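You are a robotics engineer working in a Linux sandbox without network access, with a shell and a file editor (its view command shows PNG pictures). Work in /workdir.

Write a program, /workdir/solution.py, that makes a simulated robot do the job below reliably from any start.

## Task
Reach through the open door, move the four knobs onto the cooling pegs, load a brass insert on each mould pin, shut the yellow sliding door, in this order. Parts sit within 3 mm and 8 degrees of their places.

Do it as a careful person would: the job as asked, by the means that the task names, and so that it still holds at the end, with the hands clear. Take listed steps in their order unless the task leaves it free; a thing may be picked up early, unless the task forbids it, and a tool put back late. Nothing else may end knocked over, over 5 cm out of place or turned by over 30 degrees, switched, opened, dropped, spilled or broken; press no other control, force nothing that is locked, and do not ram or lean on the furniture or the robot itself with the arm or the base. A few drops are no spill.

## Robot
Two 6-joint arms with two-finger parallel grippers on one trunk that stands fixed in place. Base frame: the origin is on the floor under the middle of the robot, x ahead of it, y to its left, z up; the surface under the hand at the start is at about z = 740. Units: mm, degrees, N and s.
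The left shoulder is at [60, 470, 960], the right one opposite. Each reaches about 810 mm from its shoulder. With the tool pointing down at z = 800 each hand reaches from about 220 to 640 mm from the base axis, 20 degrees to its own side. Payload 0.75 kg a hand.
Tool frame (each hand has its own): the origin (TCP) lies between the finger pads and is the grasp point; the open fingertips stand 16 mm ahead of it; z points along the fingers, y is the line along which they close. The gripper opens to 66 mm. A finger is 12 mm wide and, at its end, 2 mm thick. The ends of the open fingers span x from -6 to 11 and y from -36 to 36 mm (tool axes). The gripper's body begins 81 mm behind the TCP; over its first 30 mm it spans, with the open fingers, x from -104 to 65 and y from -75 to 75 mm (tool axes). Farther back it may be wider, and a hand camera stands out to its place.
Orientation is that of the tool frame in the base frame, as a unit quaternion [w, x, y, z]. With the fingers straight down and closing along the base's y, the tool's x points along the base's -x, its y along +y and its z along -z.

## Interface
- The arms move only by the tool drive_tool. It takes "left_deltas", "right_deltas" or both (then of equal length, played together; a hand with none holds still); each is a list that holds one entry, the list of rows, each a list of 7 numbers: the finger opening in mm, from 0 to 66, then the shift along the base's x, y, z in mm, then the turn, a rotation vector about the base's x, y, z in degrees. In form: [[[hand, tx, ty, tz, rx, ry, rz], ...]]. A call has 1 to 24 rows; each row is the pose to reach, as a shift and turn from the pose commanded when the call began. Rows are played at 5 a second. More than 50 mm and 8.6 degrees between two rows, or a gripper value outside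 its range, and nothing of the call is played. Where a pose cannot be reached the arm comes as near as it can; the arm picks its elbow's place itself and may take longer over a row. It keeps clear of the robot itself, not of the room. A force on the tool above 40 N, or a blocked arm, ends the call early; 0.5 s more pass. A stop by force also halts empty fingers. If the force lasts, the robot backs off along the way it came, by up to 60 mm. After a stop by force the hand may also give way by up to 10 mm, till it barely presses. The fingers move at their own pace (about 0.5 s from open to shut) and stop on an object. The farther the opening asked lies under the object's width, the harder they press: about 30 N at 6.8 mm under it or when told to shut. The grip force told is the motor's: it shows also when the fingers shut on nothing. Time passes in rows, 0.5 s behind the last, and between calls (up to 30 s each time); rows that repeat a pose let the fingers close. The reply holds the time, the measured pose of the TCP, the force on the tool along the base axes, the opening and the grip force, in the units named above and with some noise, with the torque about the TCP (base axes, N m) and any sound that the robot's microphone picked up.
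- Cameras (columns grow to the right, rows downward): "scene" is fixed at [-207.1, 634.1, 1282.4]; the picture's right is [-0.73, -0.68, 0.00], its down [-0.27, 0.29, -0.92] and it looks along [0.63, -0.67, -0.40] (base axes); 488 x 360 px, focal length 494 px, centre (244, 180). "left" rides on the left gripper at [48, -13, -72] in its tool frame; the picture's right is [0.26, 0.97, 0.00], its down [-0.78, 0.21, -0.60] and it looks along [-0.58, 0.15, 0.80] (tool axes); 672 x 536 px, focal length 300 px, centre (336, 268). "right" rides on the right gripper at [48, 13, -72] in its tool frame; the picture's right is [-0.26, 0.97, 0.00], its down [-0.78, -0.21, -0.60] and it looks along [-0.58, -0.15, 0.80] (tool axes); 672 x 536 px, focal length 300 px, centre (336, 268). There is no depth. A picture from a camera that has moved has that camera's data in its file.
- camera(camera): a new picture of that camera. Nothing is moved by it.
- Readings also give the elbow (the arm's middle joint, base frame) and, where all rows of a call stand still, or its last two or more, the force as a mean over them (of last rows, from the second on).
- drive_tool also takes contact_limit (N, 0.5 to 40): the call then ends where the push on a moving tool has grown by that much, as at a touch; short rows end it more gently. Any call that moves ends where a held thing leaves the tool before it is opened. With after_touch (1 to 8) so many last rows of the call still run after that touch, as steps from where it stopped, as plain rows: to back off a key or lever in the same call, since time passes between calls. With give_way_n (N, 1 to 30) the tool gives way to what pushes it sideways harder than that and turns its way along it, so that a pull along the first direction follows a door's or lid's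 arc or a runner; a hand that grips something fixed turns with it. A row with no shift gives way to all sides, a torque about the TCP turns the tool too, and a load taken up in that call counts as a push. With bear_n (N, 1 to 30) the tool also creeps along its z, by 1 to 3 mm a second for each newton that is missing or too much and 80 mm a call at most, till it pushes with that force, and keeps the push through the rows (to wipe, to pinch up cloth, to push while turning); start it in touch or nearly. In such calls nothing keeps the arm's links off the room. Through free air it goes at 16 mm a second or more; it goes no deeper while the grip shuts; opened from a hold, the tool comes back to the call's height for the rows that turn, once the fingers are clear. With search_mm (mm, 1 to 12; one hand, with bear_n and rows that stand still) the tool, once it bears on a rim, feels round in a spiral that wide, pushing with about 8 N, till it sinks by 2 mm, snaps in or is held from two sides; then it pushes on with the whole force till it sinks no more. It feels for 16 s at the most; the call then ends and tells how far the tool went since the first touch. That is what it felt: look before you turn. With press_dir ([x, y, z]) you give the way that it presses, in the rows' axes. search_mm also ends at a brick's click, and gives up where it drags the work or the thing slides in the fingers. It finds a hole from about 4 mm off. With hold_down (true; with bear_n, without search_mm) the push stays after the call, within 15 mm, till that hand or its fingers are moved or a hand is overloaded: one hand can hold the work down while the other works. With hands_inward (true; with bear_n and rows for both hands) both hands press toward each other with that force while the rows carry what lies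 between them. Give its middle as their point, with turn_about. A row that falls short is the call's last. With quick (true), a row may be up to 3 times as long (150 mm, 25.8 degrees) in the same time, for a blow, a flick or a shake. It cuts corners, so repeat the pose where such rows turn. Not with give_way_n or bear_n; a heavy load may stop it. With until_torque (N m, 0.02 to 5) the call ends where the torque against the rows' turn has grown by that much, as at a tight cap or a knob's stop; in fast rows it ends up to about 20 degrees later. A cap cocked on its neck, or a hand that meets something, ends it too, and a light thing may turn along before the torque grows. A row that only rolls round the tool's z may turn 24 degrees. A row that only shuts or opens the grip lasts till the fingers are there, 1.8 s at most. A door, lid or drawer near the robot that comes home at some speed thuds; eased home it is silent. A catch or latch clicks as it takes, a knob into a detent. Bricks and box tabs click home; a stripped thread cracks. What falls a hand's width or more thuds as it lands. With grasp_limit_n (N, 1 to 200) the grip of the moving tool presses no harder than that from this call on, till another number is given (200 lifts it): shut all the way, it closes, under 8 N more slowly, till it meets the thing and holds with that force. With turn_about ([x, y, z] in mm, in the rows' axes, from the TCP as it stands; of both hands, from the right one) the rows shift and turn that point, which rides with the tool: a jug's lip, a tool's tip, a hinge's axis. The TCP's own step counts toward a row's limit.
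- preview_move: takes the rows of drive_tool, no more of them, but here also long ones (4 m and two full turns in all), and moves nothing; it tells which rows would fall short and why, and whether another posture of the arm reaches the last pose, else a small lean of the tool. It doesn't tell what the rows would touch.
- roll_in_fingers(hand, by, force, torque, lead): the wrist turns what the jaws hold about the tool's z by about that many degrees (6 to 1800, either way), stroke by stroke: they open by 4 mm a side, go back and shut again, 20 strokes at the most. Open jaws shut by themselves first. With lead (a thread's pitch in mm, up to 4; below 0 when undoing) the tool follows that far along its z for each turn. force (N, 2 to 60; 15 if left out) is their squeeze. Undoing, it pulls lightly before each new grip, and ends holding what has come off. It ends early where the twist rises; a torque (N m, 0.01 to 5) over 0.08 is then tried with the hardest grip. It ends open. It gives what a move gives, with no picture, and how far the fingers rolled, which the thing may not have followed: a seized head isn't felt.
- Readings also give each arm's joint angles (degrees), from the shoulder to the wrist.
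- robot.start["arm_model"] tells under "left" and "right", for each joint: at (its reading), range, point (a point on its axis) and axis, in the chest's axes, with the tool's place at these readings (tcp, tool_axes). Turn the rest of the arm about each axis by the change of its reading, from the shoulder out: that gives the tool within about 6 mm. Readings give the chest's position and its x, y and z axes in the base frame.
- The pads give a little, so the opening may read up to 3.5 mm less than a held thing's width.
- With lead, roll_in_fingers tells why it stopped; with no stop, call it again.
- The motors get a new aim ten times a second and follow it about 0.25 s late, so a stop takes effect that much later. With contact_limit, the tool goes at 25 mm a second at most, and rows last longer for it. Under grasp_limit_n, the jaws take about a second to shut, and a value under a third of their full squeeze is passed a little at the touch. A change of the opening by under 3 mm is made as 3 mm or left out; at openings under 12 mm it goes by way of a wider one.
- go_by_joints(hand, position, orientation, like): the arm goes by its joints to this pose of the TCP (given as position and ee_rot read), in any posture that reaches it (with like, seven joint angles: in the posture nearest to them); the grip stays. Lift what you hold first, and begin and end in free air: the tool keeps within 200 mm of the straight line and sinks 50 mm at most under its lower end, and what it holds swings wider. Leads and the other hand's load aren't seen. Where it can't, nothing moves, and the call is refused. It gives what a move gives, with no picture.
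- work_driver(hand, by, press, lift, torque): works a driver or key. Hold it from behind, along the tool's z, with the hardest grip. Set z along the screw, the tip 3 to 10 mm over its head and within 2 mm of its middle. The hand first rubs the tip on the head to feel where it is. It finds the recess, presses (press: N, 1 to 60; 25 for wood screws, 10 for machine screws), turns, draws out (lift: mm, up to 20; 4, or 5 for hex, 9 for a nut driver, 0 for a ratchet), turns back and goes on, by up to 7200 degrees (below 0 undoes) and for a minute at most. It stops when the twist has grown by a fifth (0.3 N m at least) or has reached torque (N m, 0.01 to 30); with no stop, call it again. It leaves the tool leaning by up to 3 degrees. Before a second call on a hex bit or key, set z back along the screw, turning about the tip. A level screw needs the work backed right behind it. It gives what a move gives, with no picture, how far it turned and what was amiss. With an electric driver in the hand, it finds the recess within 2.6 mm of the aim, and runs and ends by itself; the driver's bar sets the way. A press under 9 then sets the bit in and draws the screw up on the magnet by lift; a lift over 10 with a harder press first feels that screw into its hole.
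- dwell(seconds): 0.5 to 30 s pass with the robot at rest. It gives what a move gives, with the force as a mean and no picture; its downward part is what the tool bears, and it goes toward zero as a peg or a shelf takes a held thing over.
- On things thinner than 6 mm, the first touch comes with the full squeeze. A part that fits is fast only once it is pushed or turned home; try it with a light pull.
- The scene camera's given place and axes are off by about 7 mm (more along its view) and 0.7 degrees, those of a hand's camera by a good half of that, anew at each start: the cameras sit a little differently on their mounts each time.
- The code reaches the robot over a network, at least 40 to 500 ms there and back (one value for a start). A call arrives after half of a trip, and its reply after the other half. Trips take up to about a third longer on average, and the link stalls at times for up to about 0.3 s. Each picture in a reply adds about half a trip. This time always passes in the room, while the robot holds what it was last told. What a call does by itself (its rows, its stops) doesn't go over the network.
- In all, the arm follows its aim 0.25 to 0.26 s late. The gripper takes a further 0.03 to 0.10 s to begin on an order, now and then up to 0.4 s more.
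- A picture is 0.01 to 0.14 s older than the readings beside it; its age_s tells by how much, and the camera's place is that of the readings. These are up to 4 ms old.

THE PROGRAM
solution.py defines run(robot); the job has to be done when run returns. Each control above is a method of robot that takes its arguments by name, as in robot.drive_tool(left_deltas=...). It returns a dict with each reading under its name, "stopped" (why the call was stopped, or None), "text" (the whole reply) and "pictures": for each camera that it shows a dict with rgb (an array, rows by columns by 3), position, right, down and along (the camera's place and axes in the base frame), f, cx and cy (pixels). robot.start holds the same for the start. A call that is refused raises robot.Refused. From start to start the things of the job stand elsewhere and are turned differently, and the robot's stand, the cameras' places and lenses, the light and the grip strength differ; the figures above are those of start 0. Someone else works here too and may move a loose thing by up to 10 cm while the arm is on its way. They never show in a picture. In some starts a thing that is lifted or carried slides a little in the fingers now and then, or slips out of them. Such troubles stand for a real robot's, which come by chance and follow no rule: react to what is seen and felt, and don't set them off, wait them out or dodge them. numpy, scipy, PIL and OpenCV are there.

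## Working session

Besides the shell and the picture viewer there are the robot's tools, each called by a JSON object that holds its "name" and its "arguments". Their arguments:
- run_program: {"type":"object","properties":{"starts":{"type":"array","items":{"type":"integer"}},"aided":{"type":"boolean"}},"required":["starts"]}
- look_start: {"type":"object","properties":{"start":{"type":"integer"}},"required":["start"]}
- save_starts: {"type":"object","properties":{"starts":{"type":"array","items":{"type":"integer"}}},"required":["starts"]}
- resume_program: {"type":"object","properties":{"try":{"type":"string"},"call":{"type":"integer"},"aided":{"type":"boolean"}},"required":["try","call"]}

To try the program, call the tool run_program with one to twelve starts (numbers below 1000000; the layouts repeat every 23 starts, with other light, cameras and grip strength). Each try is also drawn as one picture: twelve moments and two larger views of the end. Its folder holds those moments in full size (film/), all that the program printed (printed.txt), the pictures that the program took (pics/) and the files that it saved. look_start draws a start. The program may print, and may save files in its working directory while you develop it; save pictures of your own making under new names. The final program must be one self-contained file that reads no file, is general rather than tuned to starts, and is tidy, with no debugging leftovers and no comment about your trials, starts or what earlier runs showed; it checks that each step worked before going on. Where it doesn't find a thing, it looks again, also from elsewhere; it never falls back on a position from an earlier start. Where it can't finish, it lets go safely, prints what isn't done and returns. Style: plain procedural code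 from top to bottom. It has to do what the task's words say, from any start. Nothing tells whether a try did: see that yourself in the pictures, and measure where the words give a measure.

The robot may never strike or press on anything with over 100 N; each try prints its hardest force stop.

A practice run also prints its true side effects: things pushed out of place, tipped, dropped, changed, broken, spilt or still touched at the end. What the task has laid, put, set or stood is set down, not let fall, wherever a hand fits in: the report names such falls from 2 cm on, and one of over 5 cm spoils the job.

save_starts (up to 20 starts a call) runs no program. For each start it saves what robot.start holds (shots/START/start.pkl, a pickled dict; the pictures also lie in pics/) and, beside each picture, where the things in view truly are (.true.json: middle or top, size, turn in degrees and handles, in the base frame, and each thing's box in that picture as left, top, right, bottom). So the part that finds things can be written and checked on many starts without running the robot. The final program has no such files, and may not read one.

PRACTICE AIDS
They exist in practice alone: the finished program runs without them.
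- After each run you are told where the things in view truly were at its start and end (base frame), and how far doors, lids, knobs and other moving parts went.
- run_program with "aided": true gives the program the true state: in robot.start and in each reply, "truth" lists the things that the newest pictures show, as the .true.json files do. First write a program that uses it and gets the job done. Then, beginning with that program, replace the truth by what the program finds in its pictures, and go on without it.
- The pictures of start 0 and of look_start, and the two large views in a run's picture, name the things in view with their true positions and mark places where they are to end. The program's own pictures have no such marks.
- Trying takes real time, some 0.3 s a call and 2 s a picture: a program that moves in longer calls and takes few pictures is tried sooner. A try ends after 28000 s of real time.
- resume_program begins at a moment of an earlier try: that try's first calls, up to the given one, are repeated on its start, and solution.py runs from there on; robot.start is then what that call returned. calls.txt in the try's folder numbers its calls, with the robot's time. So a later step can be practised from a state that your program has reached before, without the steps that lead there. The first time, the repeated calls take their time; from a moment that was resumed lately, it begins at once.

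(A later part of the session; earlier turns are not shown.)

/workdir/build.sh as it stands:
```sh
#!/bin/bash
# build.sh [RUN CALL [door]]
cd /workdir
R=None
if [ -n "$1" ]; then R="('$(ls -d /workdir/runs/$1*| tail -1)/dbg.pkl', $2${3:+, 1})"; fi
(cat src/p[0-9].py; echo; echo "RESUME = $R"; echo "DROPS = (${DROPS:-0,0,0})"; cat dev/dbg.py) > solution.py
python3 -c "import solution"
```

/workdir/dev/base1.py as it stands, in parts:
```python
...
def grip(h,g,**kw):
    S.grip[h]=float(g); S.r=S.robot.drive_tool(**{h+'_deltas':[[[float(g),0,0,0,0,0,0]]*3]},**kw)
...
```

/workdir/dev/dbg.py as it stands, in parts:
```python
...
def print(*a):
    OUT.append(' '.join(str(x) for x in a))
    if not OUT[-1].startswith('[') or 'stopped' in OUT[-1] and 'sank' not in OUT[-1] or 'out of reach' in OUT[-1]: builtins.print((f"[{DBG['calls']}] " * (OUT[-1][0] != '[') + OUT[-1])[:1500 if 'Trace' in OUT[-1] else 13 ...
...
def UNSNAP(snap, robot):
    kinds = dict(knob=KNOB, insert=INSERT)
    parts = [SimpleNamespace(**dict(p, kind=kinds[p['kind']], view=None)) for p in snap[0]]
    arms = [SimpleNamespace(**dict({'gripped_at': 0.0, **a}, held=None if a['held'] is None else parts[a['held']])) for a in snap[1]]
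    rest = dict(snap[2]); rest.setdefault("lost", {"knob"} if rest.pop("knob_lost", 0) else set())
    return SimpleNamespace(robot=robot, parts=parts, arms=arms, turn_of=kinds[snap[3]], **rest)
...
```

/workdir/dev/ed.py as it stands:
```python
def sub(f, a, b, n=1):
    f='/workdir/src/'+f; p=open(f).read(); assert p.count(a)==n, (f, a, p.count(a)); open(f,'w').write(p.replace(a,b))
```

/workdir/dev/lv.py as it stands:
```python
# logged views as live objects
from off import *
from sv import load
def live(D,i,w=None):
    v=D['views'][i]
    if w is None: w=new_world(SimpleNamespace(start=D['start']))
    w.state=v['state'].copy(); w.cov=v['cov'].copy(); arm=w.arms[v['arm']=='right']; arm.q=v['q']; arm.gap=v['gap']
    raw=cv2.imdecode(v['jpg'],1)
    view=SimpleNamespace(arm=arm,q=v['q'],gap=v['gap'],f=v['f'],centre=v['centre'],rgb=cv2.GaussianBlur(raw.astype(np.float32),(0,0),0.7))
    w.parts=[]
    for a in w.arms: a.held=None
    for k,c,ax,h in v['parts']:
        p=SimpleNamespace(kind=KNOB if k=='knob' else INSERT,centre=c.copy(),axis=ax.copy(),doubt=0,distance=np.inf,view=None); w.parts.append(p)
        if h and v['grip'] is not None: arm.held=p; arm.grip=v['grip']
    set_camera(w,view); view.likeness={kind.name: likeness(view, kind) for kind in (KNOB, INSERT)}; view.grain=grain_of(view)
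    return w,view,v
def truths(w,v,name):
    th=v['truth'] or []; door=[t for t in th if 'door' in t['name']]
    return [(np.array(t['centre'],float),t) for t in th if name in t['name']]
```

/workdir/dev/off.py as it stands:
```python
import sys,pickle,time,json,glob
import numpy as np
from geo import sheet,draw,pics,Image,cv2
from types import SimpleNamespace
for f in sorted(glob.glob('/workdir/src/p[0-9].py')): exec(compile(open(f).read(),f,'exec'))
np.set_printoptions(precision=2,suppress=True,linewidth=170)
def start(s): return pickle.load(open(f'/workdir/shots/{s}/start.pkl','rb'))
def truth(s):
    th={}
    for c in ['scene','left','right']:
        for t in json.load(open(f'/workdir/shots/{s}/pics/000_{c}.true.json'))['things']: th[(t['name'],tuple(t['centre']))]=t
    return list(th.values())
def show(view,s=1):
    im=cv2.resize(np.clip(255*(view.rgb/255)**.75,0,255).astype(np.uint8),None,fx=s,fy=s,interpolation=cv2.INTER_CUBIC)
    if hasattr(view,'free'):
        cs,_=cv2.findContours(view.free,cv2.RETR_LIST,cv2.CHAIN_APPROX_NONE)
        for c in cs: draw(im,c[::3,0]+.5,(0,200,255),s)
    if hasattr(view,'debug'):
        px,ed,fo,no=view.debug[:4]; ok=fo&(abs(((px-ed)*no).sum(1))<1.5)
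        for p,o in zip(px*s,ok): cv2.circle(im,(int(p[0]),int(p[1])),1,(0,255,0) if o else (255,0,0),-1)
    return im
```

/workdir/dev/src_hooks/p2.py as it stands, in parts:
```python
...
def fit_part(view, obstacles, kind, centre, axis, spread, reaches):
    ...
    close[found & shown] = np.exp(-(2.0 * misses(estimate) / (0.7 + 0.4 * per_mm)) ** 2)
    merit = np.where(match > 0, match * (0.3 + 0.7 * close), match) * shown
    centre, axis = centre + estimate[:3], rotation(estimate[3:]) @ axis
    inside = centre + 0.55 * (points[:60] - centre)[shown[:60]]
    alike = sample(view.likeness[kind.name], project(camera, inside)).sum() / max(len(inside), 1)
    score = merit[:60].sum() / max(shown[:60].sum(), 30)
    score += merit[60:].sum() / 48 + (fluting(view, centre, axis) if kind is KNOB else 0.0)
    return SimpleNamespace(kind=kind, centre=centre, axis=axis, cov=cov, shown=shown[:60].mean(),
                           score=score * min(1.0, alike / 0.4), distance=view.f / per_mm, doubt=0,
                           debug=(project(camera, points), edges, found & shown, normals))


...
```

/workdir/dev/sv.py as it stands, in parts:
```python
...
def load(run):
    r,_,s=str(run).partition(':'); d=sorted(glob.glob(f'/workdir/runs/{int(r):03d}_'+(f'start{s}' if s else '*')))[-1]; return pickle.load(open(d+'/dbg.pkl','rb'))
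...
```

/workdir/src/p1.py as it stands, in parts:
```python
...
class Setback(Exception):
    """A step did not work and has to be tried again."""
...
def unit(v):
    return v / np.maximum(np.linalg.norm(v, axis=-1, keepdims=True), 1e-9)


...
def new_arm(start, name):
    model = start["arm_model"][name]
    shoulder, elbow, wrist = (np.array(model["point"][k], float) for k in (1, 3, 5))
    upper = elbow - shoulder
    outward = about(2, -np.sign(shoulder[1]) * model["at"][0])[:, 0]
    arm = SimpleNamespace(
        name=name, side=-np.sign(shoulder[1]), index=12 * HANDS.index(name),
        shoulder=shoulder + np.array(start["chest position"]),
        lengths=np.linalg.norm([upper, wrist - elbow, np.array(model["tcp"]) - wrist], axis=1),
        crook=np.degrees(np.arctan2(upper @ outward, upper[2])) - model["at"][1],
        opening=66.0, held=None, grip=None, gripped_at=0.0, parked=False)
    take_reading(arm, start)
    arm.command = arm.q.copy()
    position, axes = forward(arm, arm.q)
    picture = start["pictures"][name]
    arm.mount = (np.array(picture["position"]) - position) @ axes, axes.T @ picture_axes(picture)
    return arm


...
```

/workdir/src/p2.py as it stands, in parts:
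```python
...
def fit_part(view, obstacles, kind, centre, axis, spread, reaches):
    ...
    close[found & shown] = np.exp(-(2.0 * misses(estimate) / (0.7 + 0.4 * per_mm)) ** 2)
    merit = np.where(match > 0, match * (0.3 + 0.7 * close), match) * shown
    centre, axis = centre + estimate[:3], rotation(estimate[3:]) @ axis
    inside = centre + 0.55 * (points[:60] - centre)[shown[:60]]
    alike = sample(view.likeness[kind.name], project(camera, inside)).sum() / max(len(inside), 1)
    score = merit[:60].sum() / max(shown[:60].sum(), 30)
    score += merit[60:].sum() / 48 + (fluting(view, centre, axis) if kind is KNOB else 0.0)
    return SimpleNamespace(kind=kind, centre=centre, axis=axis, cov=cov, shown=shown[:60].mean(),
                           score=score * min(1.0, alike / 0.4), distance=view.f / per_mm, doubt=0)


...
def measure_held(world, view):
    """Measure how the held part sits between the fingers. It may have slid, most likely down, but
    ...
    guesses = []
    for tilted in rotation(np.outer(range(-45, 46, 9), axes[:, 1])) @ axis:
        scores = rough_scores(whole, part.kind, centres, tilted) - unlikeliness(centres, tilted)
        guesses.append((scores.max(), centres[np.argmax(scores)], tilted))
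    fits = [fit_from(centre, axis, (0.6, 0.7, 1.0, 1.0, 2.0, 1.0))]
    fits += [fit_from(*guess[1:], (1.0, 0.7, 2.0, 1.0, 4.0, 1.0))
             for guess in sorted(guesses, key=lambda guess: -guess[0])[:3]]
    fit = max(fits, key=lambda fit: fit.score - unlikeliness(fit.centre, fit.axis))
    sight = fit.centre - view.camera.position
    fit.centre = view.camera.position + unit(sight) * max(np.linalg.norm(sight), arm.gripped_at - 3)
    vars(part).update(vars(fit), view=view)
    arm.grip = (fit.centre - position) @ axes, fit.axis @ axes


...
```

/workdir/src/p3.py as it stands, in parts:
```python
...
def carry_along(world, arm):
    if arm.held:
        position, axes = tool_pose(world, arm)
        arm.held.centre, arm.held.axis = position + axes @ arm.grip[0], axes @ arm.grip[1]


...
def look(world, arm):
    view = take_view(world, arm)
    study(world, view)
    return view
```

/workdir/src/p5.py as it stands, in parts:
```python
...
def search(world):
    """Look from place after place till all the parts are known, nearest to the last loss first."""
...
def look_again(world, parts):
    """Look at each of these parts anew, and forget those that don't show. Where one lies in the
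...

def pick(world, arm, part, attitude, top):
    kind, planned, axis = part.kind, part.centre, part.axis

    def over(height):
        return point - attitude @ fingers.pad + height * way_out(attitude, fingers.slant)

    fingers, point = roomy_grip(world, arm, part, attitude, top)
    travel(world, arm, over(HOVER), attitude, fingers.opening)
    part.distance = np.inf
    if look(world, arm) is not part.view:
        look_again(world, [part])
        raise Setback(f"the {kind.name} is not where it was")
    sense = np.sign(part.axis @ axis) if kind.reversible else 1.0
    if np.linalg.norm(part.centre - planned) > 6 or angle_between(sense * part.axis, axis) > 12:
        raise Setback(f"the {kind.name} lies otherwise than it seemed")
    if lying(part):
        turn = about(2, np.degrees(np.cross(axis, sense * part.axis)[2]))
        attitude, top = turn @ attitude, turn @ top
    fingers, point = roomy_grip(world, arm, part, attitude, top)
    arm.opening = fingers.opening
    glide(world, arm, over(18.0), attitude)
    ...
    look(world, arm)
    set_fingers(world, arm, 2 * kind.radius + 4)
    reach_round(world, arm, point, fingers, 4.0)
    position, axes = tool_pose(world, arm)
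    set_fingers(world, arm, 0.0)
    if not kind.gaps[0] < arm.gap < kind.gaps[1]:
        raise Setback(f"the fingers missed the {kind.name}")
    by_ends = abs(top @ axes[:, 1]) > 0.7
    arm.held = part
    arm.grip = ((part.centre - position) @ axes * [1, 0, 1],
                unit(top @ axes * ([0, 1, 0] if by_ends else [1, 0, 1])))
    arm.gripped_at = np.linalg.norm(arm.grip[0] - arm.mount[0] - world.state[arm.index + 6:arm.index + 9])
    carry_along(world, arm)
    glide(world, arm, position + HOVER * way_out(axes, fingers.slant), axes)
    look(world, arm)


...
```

View /workdir/pics/sv.png

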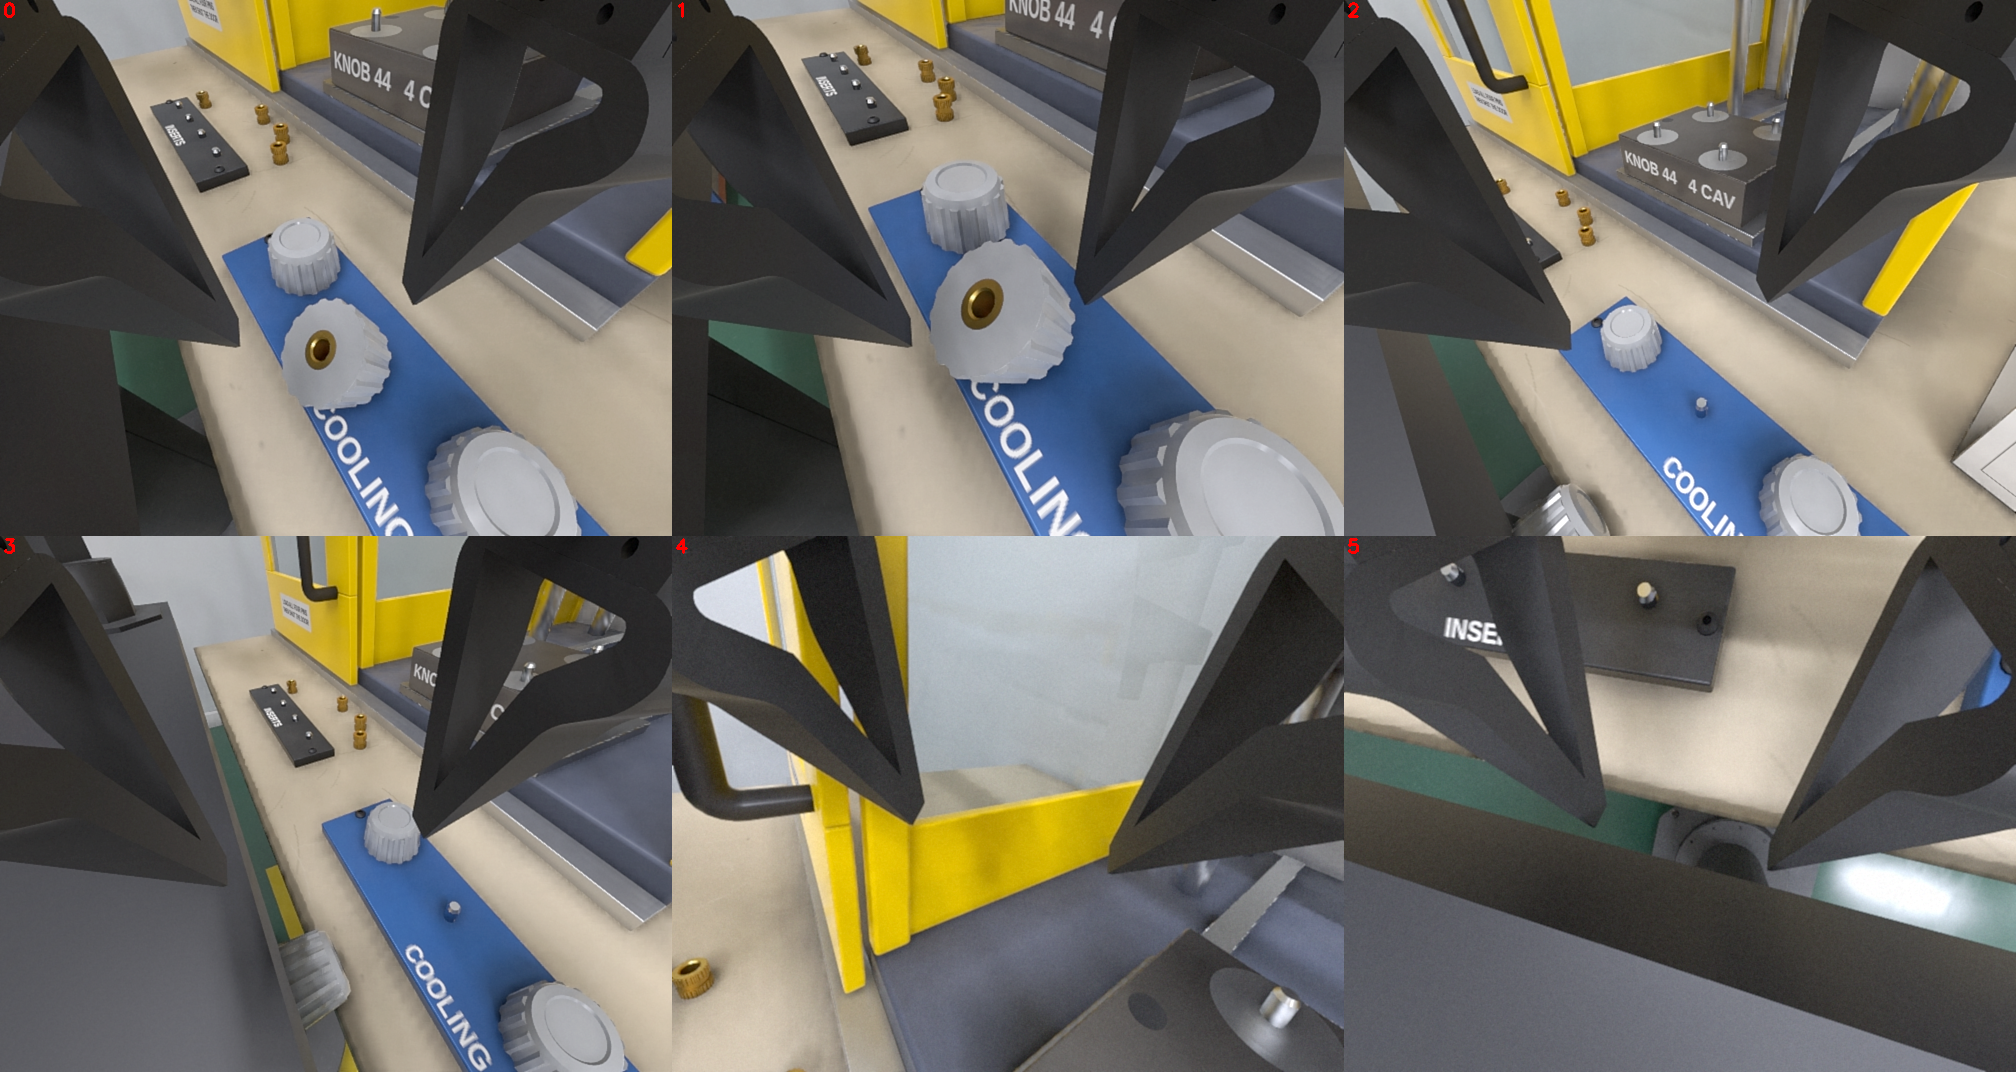

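```bash
cd /workdir/dev && python3 - <<'E'
from ed import sub
sub('p2.py', '''    sight = fit.centre - view.camera.position
    fit.centre = view.camera.position + unit(sight) * max(np.linalg.norm(sight), arm.gripped_at - 3)
''', '''    sight, at_first = np.array([fit.centre, position + axes @ arm.gripped_at]) - view.camera.position
    fit.centre = fit.centre + unit(sight) * max(np.linalg.norm(at_first) - 3 - np.linalg.norm(sight), 0)
''')
sub('p1.py', 'gripped_at=0.0', 'gripped_at=None')
sub('p5.py', '''    arm.gripped_at = np.linalg.norm(arm.grip[0] - arm.mount[0] - world.state[arm.index + 6:arm.index + 9])
''', '')
sub('p5.py', '''    arm.held = part
    arm.grip = ((part.centre - position) @ axes * [1, 0, 1],
                unit(top @ axes * ([0, 1, 0] if by_ends else [1, 0, 1])))
''', '''    arm.held, arm.gripped_at = part, (part.centre - position) @ axes * [1, 0, 1]
    arm.grip = arm.gripped_at, unit(top @ axes * ([0, 1, 0] if by_ends else [1, 0, 1]))
''')
sub('../dev/dbg.py', "{'gripped_at': 0.0, **a}", "{'gripped_at': a['grip'] and a['grip'][0], **a}")
sub('../dev/lv.py', "arm.grip=v['grip']", "arm.grip=v['grip']; arm.gripped_at=v['grip'][0]")
from sv import load
print(sorted(load('30:127')['snaps'])[-22:]); print([k for k in sorted(load('30:125')['snaps']) if 440<k<520])
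E
ls -d ../runs/030*; cd .. && ./build.sh 030_start127 390
```

```text
[290, 306, 324, 340, 344, 366, 381, 384, 390, 403, 407, 444, 475, 508, 541, 574, 610, 645, 680, 715, 747, 781]
[450, 475, 480, 488, 498, 507]
../runs/030_start123
../runs/030_start124
../runs/030_start125
../runs/030_start126
../runs/030_start127
../runs/030_start128
../runs/030_start129
../runs/030_start130
```

{"name": "resume_program", "arguments": {"try": "030_start127", "call": 390, "aided": true}}

```text
start 127: the program ran to its end; ended at 1196 s after 182 calls; force stops 0; side effects: none; picture: runs/031_start127/film.png
truly, at the start (base frame, mm): fluted knob middle [433.0, 33.0, 849.0], turned -90.0 degrees; brass insert middle [350.0, 40.0, 749.0], turned -42.0 degrees; fluted knob middle [433.0, -54.0, 849.0], turned -90.0 degrees; brass insert middle [352.0, 160.0, 747.0], turned 90.0 degrees; fluted knob middle [493.0, 13.0, 849.0], turned -86.0 degrees; brass insert middle [287.0, -34.0, 749.0], turned -139.0 degrees; fluted knob middle [517.0, -54.0, 849.0], turned -90.0 degrees; brass insert middle [322.0, 100.0, 749.0], turned -77.0 degrees; yellow sliding door middle [394.0, 373.0, 1003.0], slid to 395.0 (shut 0.0, open 395.0); leaflet middle [488.0, -478.0, 873.0], turned -88.0 degrees
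truly, at the end (base frame, mm): 
truly, parts that move: yellow sliding door slides from 0 (shut) to 395 (open) mm: 395 at the start, 395 to 395 on the way, 395 at the end
[431] Setback: the insert is not where it was.
[439] Setback: the insert is not where it was.
[448] Setback: the insert is not where it was.
[459] Setback: the insert is not where it was.
[468] Setback: the insert is not where it was.
[476] Setback: the insert is not where it was.
[485] Setback: the insert is not where it was.
[495] Setback: the insert is not where it was.
[505] Setback: the insert is not where it was.
[513] Setback: the insert is not where it was.
[521] Setback: the insert is not where it was.
[530] Setback: the insert is not where it was.
[540] Setback: the insert is not where it was.
[548] Setback: the insert is not where it was.
[557] Setback: the insert is not where it was.
[567] Setback: the insert is not where it was.
[568] Giving up: not all inserts are on their pins.
[572] Not done: the inserts are not all on the mould pins; the door is not shut.
[572] real 392 cpu 70
```

```bash
cd /workdir/dev && head -42 ../runs/031_start127/log.txt | cut -c1-170; python3 sv.py 31:127 8 9 10 11 | grep -v " T " | cut -c1-150
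```

```text
[390] job 18.9 left insert [365.3 124.1 747.8] [ 0.2  1.  -0. ] ('mould', (42.2, 43.6, 835.0)) [ 0.3  0.7 -0.7]
[390] grip 34.0 [-0.3 -1.2  1.5]
[393] view 0 left 31/40 3/4 0/0 38/41 14/14 K4 I4
[393] grip 34.0 [-0.3 -1.2  1.5]
[397] at grip [ 0.4 -0.3 -0.6] [-2.4  6.   2.5]
[398] view 1 left 15/17 1/1 0/0 9/11 2/2 K4 I4
[399] at grip [-0.5  0.5  0.8] [-3.8  5.5  3.2]
[400] gap 14.1
[402] view 2 left 32/38 5/6 0/0 24/27 13/13 K4 I4 held [ 3.4  0.6 13. ] -45.5 -0.2 score 1.23 shown 1.00 ERR [-0.6 -0.  -0.7] tilt 91 89
[402] put ('mould', (42.2, 43.6, 835.0)) 0.0 [ 0.7 -0.1 -0.7]
[406] view 3 left 121/139 111/118 0/0 0/0 0/0 K4 I4 held [ 3.3  0.7 13.1] -45.7 -0.3 score 1.04 shown 1.00 ERR [-0.6 -0.1 -0.2] tilt 1 179
[408] view 4 left 115/133 121/129 0/0 0/0 0/0 K4 I4 held [ 3.2  0.7 13.2] -45.5 -0.3 score 1.16 shown 1.00 ERR [-0.2 -0.4  0.1] tilt 1 179
[417] lower [-0.7 -0.2 -0.9] [ 0.1 -0.2 -1. ] [-2.   3.3  4.2]
[419] view 5 left 67/75 100/107 0/0 0/0 0/0 K4 I4 held [ 3.1  0.7 13.3] -45.6 -0.5 score 0.99 shown 1.00 ERR [ 0.1  0.4 -0.2] tilt 2 178
[422] view 6 left 97/113 118/127 0/0 0/0 0/0 K4 I4
[422] job 27.9 left insert [445.1 165.8 787.5] [1.  0.1 0. ] ('machine', (-130.0, 100, 740.0)) [ 0.9  0.4 -0.3]
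[422] grip 34.0 [-3.2 -1.1  1.5]
[427] view 7 left 106/181 12/19 0/0 0/0 16/17 K4 I4
[427] look again [445.2 165.7 787.5]
[431] view 8 left 116/166 35/37 0/0 4/6 86/89 K4 I4
Setback: the insert is not where it was.
[432] job 31.6 left insert [446.4 165.6 787.5] [ 1.   0.1 -0. ] ('machine', (-130.0, 100, 740.0)) [ 0.9  0.4 -0.3]
[432] grip 34.0 [-3.2 -0.1  1.5]
[435] view 9 left 103/178 13/20 0/0 0/0 16/18 K4 I4
[435] look again [446.5 165.6 787.5]
[439] view 10 left 123/165 34/36 0/0 3/3 87/90 K4 I4
Setback: the insert is not where it was.
[440] job 30.8 left insert [446.5 165.6 787.5] [ 1.   0.1 -0. ] ('mould', (-42.2, 43.6, 835.0)) [ 0.9  0.4 -0.3]
[440] grip 34.0 [-3.2 -1.1  1.5]
[443] view 11 left 103/168 15/22 0/0 0/0 9/10 K4 I4
[443] look again [446.6 165.6 787.5]
[448] view 12 left 103/145 208/235 78/78 67/70 17/19 K4 I4
Setback: the insert is not where it was.
[450] job 33.9 left insert [446.8 167.5 787.5] [1.  0.1 0. ] ('mould', (-42.2, 43.6, 835.0)) [ 0.9  0.4 -0.3]
[450] grip 34.0 [-3.2 -1.1  1.5]
[454] view 13 left 144/178 14/16 0/0 0/0 9/18 K4 I4
[454] look again [446.9 167.4 787.5]
[459] view 14 left 116/166 29/34 0/0 3/3 81/87 K4 I4
Setback: the insert is not where it was.
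[461] job 32.9 left insert [446.9 165.8 787.5] [ 1.   0.1 -0. ] ('machine', (-130.0, 50, 740.0)) [ 0.8  0.4 -0.3]
[461] grip 34.0 [-1.2 -2.1  1.5]
[464] view 15 left 129/155 16/23 0/0 0/0 12/13 K4 I4
8 call 431 left gap 66.0 state [ 0.1 -0.2  0.1 -0.9 -1.6 -3.5  0.4 -0.3 -3.5 -0.   0.6 -0.4] [482.6  -6.8   0.3  -0.3  -0.1  -0.1  -1.    0.2   0.   -
     check insert [445.3 165.7 787.5] -> [446.5 165.6 787.5] [0.99, 0.11, -0.0] 1.29 1.00
     check insert [445.3 165.7 787.5] -> [446.4 165.6 787.5] [0.99, 0.11, -0.0] 1.29 1.00
     find insert [591.6 339.8 747.8] -> [587.3 337.7 747.8] [1.0, 0.0, 0.0] 0.50 0.25
     find insert [570.6 339.7 747.8] -> [572.  337.9 747.8] [1.0, -0.0, -0.0] 0.53 0.27
     find insert [521.8 465.4 749. ] -> [520.9 470.6 749. ] [-0.0, 0.0, 1.0] 0.58 0.42
     find insert [582.6 339.8 747.8] -> [588.2 337.7 747.8] [1.0, 0.0, 0.0] 0.50 0.25
     find insert [600.6 339.9 747.8] -> [595.  337.7 747.8] [1.0, 0.01, 0.0] 0.50 0.25
9 call 435 left gap 33.9 state [-0.  -0.2  0.1 -0.7 -1.4 -3.6  0.4 -0.3 -3.5 -0.   0.6 -0.4] [482.6  -6.9   0.3  -0.3  -0.2  -0.1  -1.    0.2   0.   -
10 call 439 left gap 66.0 state [ 0.  -0.2  0.1 -0.9 -1.6 -3.5  0.4 -0.3 -3.4 -0.   0.6 -0.4] [482.7  -6.9   0.3  -0.3  -0.   -0.1  -1.    0.2  -0.   
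     check insert [446.5 165.6 787.5] -> [446.5 165.6 787.5] [0.99, 0.1, -0.0] 1.29 1.00
     check insert [446.5 165.6 787.5] -> [446.6 165.6 787.5] [1.0, 0.09, -0.0] 1.29 1.00
     find insert [588.7 339.7 747.8] -> [585.7 336.5 747.8] [1.0, -0.01, -0.0] 0.53 0.27
     find insert [579.7 339.7 747.8] -> [585.1 336.5 747.8] [1.0, -0.01, -0.0] 0.53 0.27
     find insert [597.7 339.8 747.8] -> [592.  336.5 747.8] [1.0, -0.0, -0.0] 0.47 0.23
     find insert [570.7 339.6 747.8] -> [576.3 336.6 747.8] [1.0, -0.01, -0.0] 0.53 0.27
11 call 443 left gap 33.9 state [-0.  -0.1  0.  -0.7 -1.5 -3.6  0.4 -0.3 -3.4 -0.   0.6 -0.4] [482.7  -6.9   0.3  -0.3  -0.2  -0.1  -1.    0.2  -0.   
```

View /workdir/pics/sv.png

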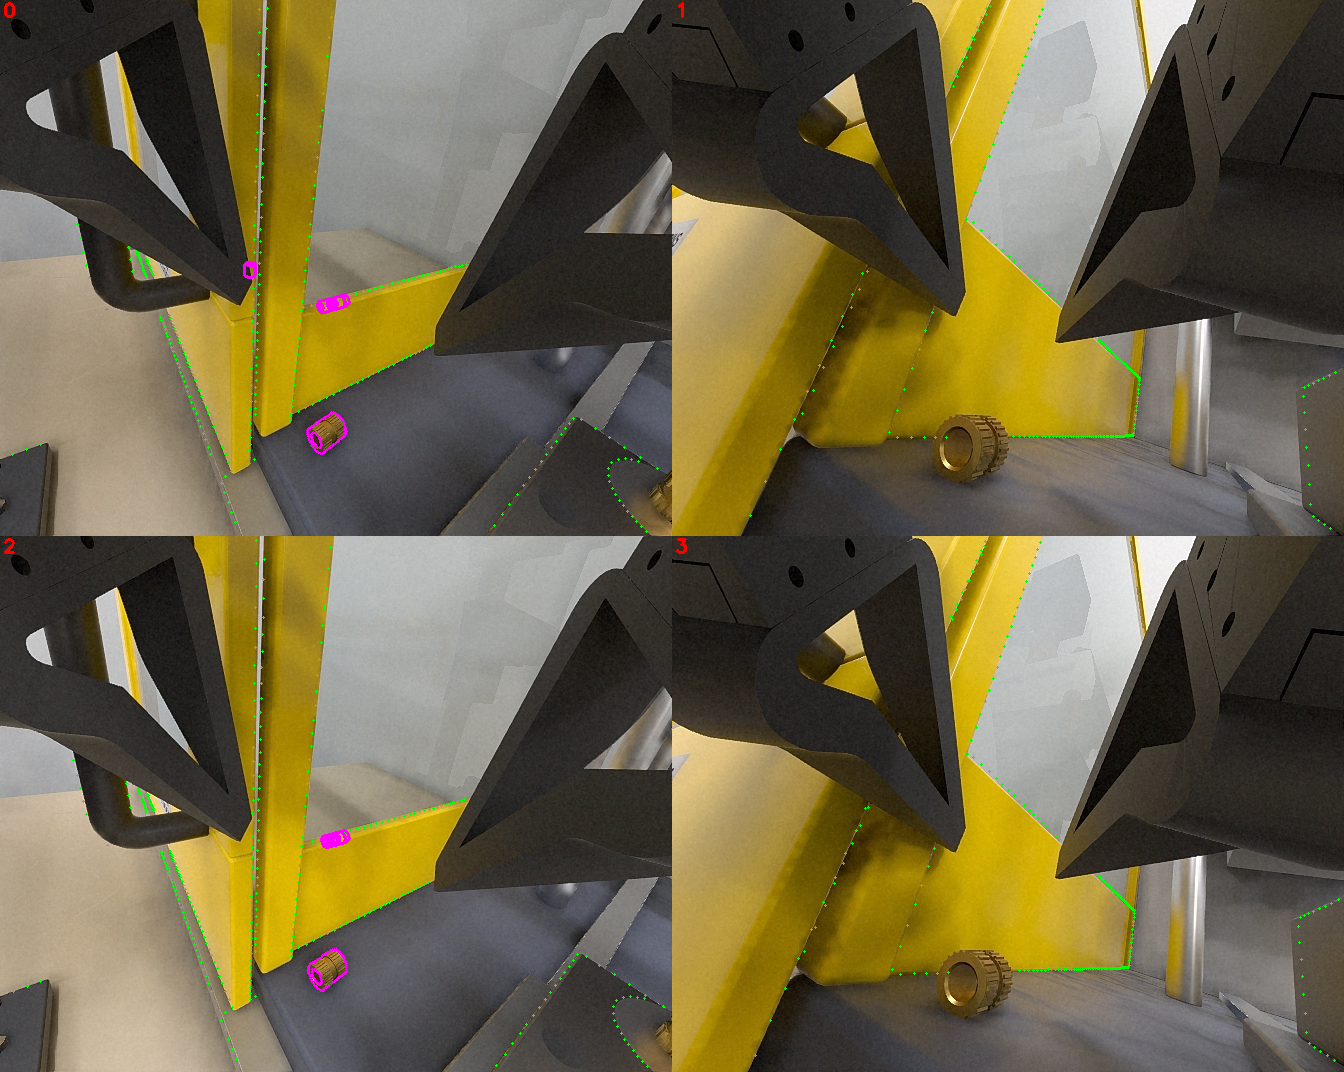

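```bash
cd /workdir/dev && python3 - <<'E'
from ed import sub
sub('p2.py', "distance=view.f / per_mm, doubt=0)", "distance=view.f / per_mm, doubt=0,\n                           trusted=False)")
sub('p5.py', '''def pick(world, arm, part, attitude, top):
    kind''', '''def pick(world, arm, part, attitude, top):
    """Grip a part and lift it. If it doesn't show from just above the grip, it is looked at from
    elsewhere; if it is still in its place, that is trusted in the next attempt."""
    kind''')
sub('p5.py', '''    if look(world, arm) is not part.view:
        look_again(world, [part])
        raise Setback(f"the {kind.name} is not where it was")
''', '''    if look(world, arm) is not part.view and not part.trusted:
        look_again(world, [part])
        part.trusted = np.linalg.norm(part.centre - planned) < 4
        raise Setback(f"the {kind.name} does not show where it was")
    part.trusted, part.doubt = False, 0
''')
sub('../dev/dbg.py', "SimpleNamespace(**dict(p, kind=kinds[p['kind']], view=None))", "SimpleNamespace(**dict({'trusted': False, **p}, kind=kinds[p['kind']], view=None))")
from sv import load
print(sorted(load('31:127')['snaps'])[:6])
E
cd .. && ./build.sh 031_start127 422
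```

```text
[390, 402, 422, 432, 440, 450]
```

{"name": "resume_program", "arguments": {"try": "031_start127", "call": 422, "aided": true}}

```text
start 127: the program ran to its end; ended at 1019 s after 86 calls; force stops 0; side effects: none; picture: runs/032_start127/film.png
truly, at the start (base frame, mm): fluted knob middle [433.0, 33.0, 849.0], turned -90.0 degrees; brass insert middle [350.0, 40.0, 749.0], turned -42.0 degrees; fluted knob middle [433.0, -54.0, 849.0], turned -90.0 degrees; brass insert middle [352.0, 160.0, 747.0], turned 90.0 degrees; fluted knob middle [493.0, 13.0, 849.0], turned -86.0 degrees; brass insert middle [287.0, -34.0, 749.0], turned -139.0 degrees; fluted knob middle [517.0, -54.0, 849.0], turned -90.0 degrees; brass insert middle [322.0, 100.0, 749.0], turned -77.0 degrees; yellow sliding door middle [394.0, 373.0, 1003.0], slid to 395.0 (shut 0.0, open 395.0); leaflet middle [488.0, -478.0, 873.0], turned -88.0 degrees
truly, at the end (base frame, mm): fluted knob middle [282.0, -95.0, 766.0], turned -110.0 degrees; brass insert middle [517.0, -54.0, 844.0], turned -16.0 degrees; fluted knob middle [282.0, -165.0, 766.0], turned -50.0 degrees; fluted knob middle [282.0, -305.0, 766.0], turned 49.0 degrees; fluted knob middle [282.0, -235.0, 766.0], turned -173.0 degrees; yellow sliding door middle [394.0, -22.0, 1003.0], slid to -0.0 (shut 0.0, open 395.0); leaflet middle [488.0, -478.0, 873.0], turned -88.0 degrees
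truly, parts that move: yellow sliding door slides from 0 (shut) to 395 (open) mm: 395 at the start, -0 to 395 on the way, -0 at the end
[431] Setback: the insert does not show where it was.
[508] Done.
[508] real 73 cpu 14
```

```bash
cd /workdir/dev && cat > t81.py <<'E'
from lv import *
D=load('30:127'); grip=None
for i in range(87,100):
    w,view,v=live(D,i); arm=view.arm
    if grip is None: grip=arm.grip; first=np.array([3.4,0,13.0])
    arm.grip=grip; arm.gripped_at=first; carry_along(w,arm); measure_held(w,view); grip=arm.grip
    print(i,grip[0],v['grip'][0],'%.2f'%arm.held.score)
E
python3 t81.py; cd .. && ./build.sh 030_start125 475
```

```text
87 [ 4.3  0.3 12.5] [ 4.3  0.3 12.6] 0.41
88 [3.9 0.4 9.8] [3.9 0.4 9.8] 1.14
89 [4.1 0.4 9.9] [4.2 0.3 9.5] 0.34
90 [ 4.2  0.3 10. ] [ 6.5 -0.3  5.8] 0.70
91 [ 4.3  0.4 10. ] [ 6.5 -0.5  4.7] 0.17
92 [ 4.4  0.4 10. ] [ 7.6 -0.8  2.6] 0.15
93 [1.4 0.4 9. ] [ 7.7 -0.8  2.5] 0.25
94 [1.5 0.6 9. ] [ 7.8 -0.8  2.5] 0.23
95 [1.5 0.7 9. ] [ 8.  -0.9  2.3] 0.27
96 [1.5 0.8 9. ] [ 8.  -0.9  2.4] 0.23
97 [1.6 0.9 9.3] [ 7.9 -0.9  2.5] 0.25
98 [4.2 0.4 9.9] [ 8.  -0.9  2.7] 0.62
99 [3.9 0.4 9.8] [ 8.  -0.8  2.7] 0.73
```

{"name": "resume_program", "arguments": {"try": "030_start125", "call": 475, "aided": true}}

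```text
start 125: the program ran to its end; ended at 1460 s after 188 calls; force stops 0; side effects: none; picture: runs/033_start125/film.png
truly, at the start (base frame, mm): fluted knob middle [433.0, -16.0, 849.0], turned -90.0 degrees; fluted knob middle [433.0, -103.0, 849.0], turned -90.0 degrees; fluted knob middle [517.0, -16.0, 849.0], turned -90.0 degrees; brass insert middle [341.0, -119.0, 749.0], turned -131.0 degrees; fluted knob middle [495.0, -78.0, 849.0], turned -97.0 degrees; brass insert middle [281.0, -63.0, 749.0], turned -117.0 degrees; yellow sliding door middle [394.0, 323.0, 1003.0], slid to 395.0 (shut 0.0, open 395.0)
truly, at the end (base frame, mm): fluted knob middle [282.0, -285.0, 766.0], turned 141.0 degrees; brass insert middle [517.0, -17.0, 844.0], turned 105.0 degrees; fluted knob middle [282.0, -215.0, 766.0], turned -59.0 degrees; fluted knob middle [282.0, -355.0, 766.0], turned 180.0 degrees; fluted knob middle [282.0, -145.0, 766.0], turned -179.0 degrees; yellow sliding door middle [394.0, -72.0, 1003.0], slid to -0.0 (shut 0.0, open 395.0); leaflet middle [542.0, -523.0, 873.0], turned -76.0 degrees
truly, parts that move: yellow sliding door slides from 0 (shut) to 395 (open) mm: 395 at the start, -0 to 395 on the way, -0 at the end
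[663] Done.
[663] real 387 cpu 24
```

```bash
cd /workdir/dev && cat > t82.py <<'E'
import re,glob,sys,numpy as np
rows=[]
for f in sorted(sum([glob.glob(f'/workdir/runs/{r}_*/log.txt') for r in sys.argv[1:]],[])):
    kind=None
    for l in open(f):
        m=re.search(r'job \S+ \w+ (\w+)',l)
        if m: kind=m.group(1)
        m=re.search(r'view (\d+).*score (\S+) shown (\S+) ERR \[(.*?)\] tilt (\d+) (\d+)',l)
        if m: rows.append((f.split('/')[3],int(m.group(1)),kind,float(m.group(2)),np.array(m.group(4).split(),float)))
for kind in ('knob','insert'):
    R=[r for r in rows if r[2]==kind]; s=np.array([r[3] for r in R]); e=np.array([r[4] for r in R])
    print(kind,len(R),'score pct',np.percentile(s,[1,5,25,50]).round(2),'|z| pct',np.percentile(abs(e[:,2]),[50,90,99,100]).round(1),'xy',np.percentile(np.hypot(e[:,0],e[:,1]),[50,90,99,100]).round(1))
    for r in sorted(R,key=lambda r:r[3])[:8]: print('  ',r)
E
python3 t82.py 027 029
```

```text
knob 371 score pct [0.64 0.76 0.94 1.04] |z| pct [1.  1.6 2.2 2.5] xy [1.3 2.9 6.3 6.8]
   ('029_start113', 20, 'knob', 0.55, array([-0.1, -0.9,  0.6]))
   ('029_start116', 24, 'knob', 0.58, array([-1.4,  0.4,  1. ]))
   ('027_start107', 29, 'knob', 0.61, array([-5.1,  3.6,  0.5]))
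   ('029_start116', 25, 'knob', 0.63, array([-0.8,  0.5,  1.1]))
   ('029_start121', 33, 'knob', 0.64, array([-1.3,  1.3,  1. ]))
   ('027_start105', 31, 'knob', 0.67, array([-1.3,  0.3,  1.7]))
   ('029_start113', 19, 'knob', 0.67, array([ 0.2, -1.3,  0.4]))
   ('029_start112', 35, 'knob', 0.69, array([-0.7,  3.8,  0.6]))
insert 404 score pct [0.47 0.67 1.03 1.2 ] |z| pct [0.5 1.2 1.7 3.9] xy [1.  2.1 3.8 7.6]
   ('027_start102', 75, 'insert', 0.25, array([-0.8, -0.6,  0.4]))
   ('029_start120', 96, 'insert', 0.31, array([-0.6, -1. , -0.2]))
   ('027_start101', 58, 'insert', 0.41, array([ 0.1, -2. ,  0.3]))
   ('029_start117', 45, 'insert', 0.44, array([ 0.1, -0. ,  1. ]))
   ('029_start117', 47, 'insert', 0.47, array([1. , 0.5, 2.1]))
   ('029_start117', 52, 'insert', 0.49, array([-2.4, -0. ,  0. ]))
   ('029_start117', 46, 'insert', 0.51, array([ 0.8, -0. ,  1.5]))
   ('029_start121', 64, 'insert', 0.52, array([-0.6,  1.1,  0.4]))
```

```bash
cd /workdir && DROPS=1,1,2 ./build.sh
```

```text
(no output)
```

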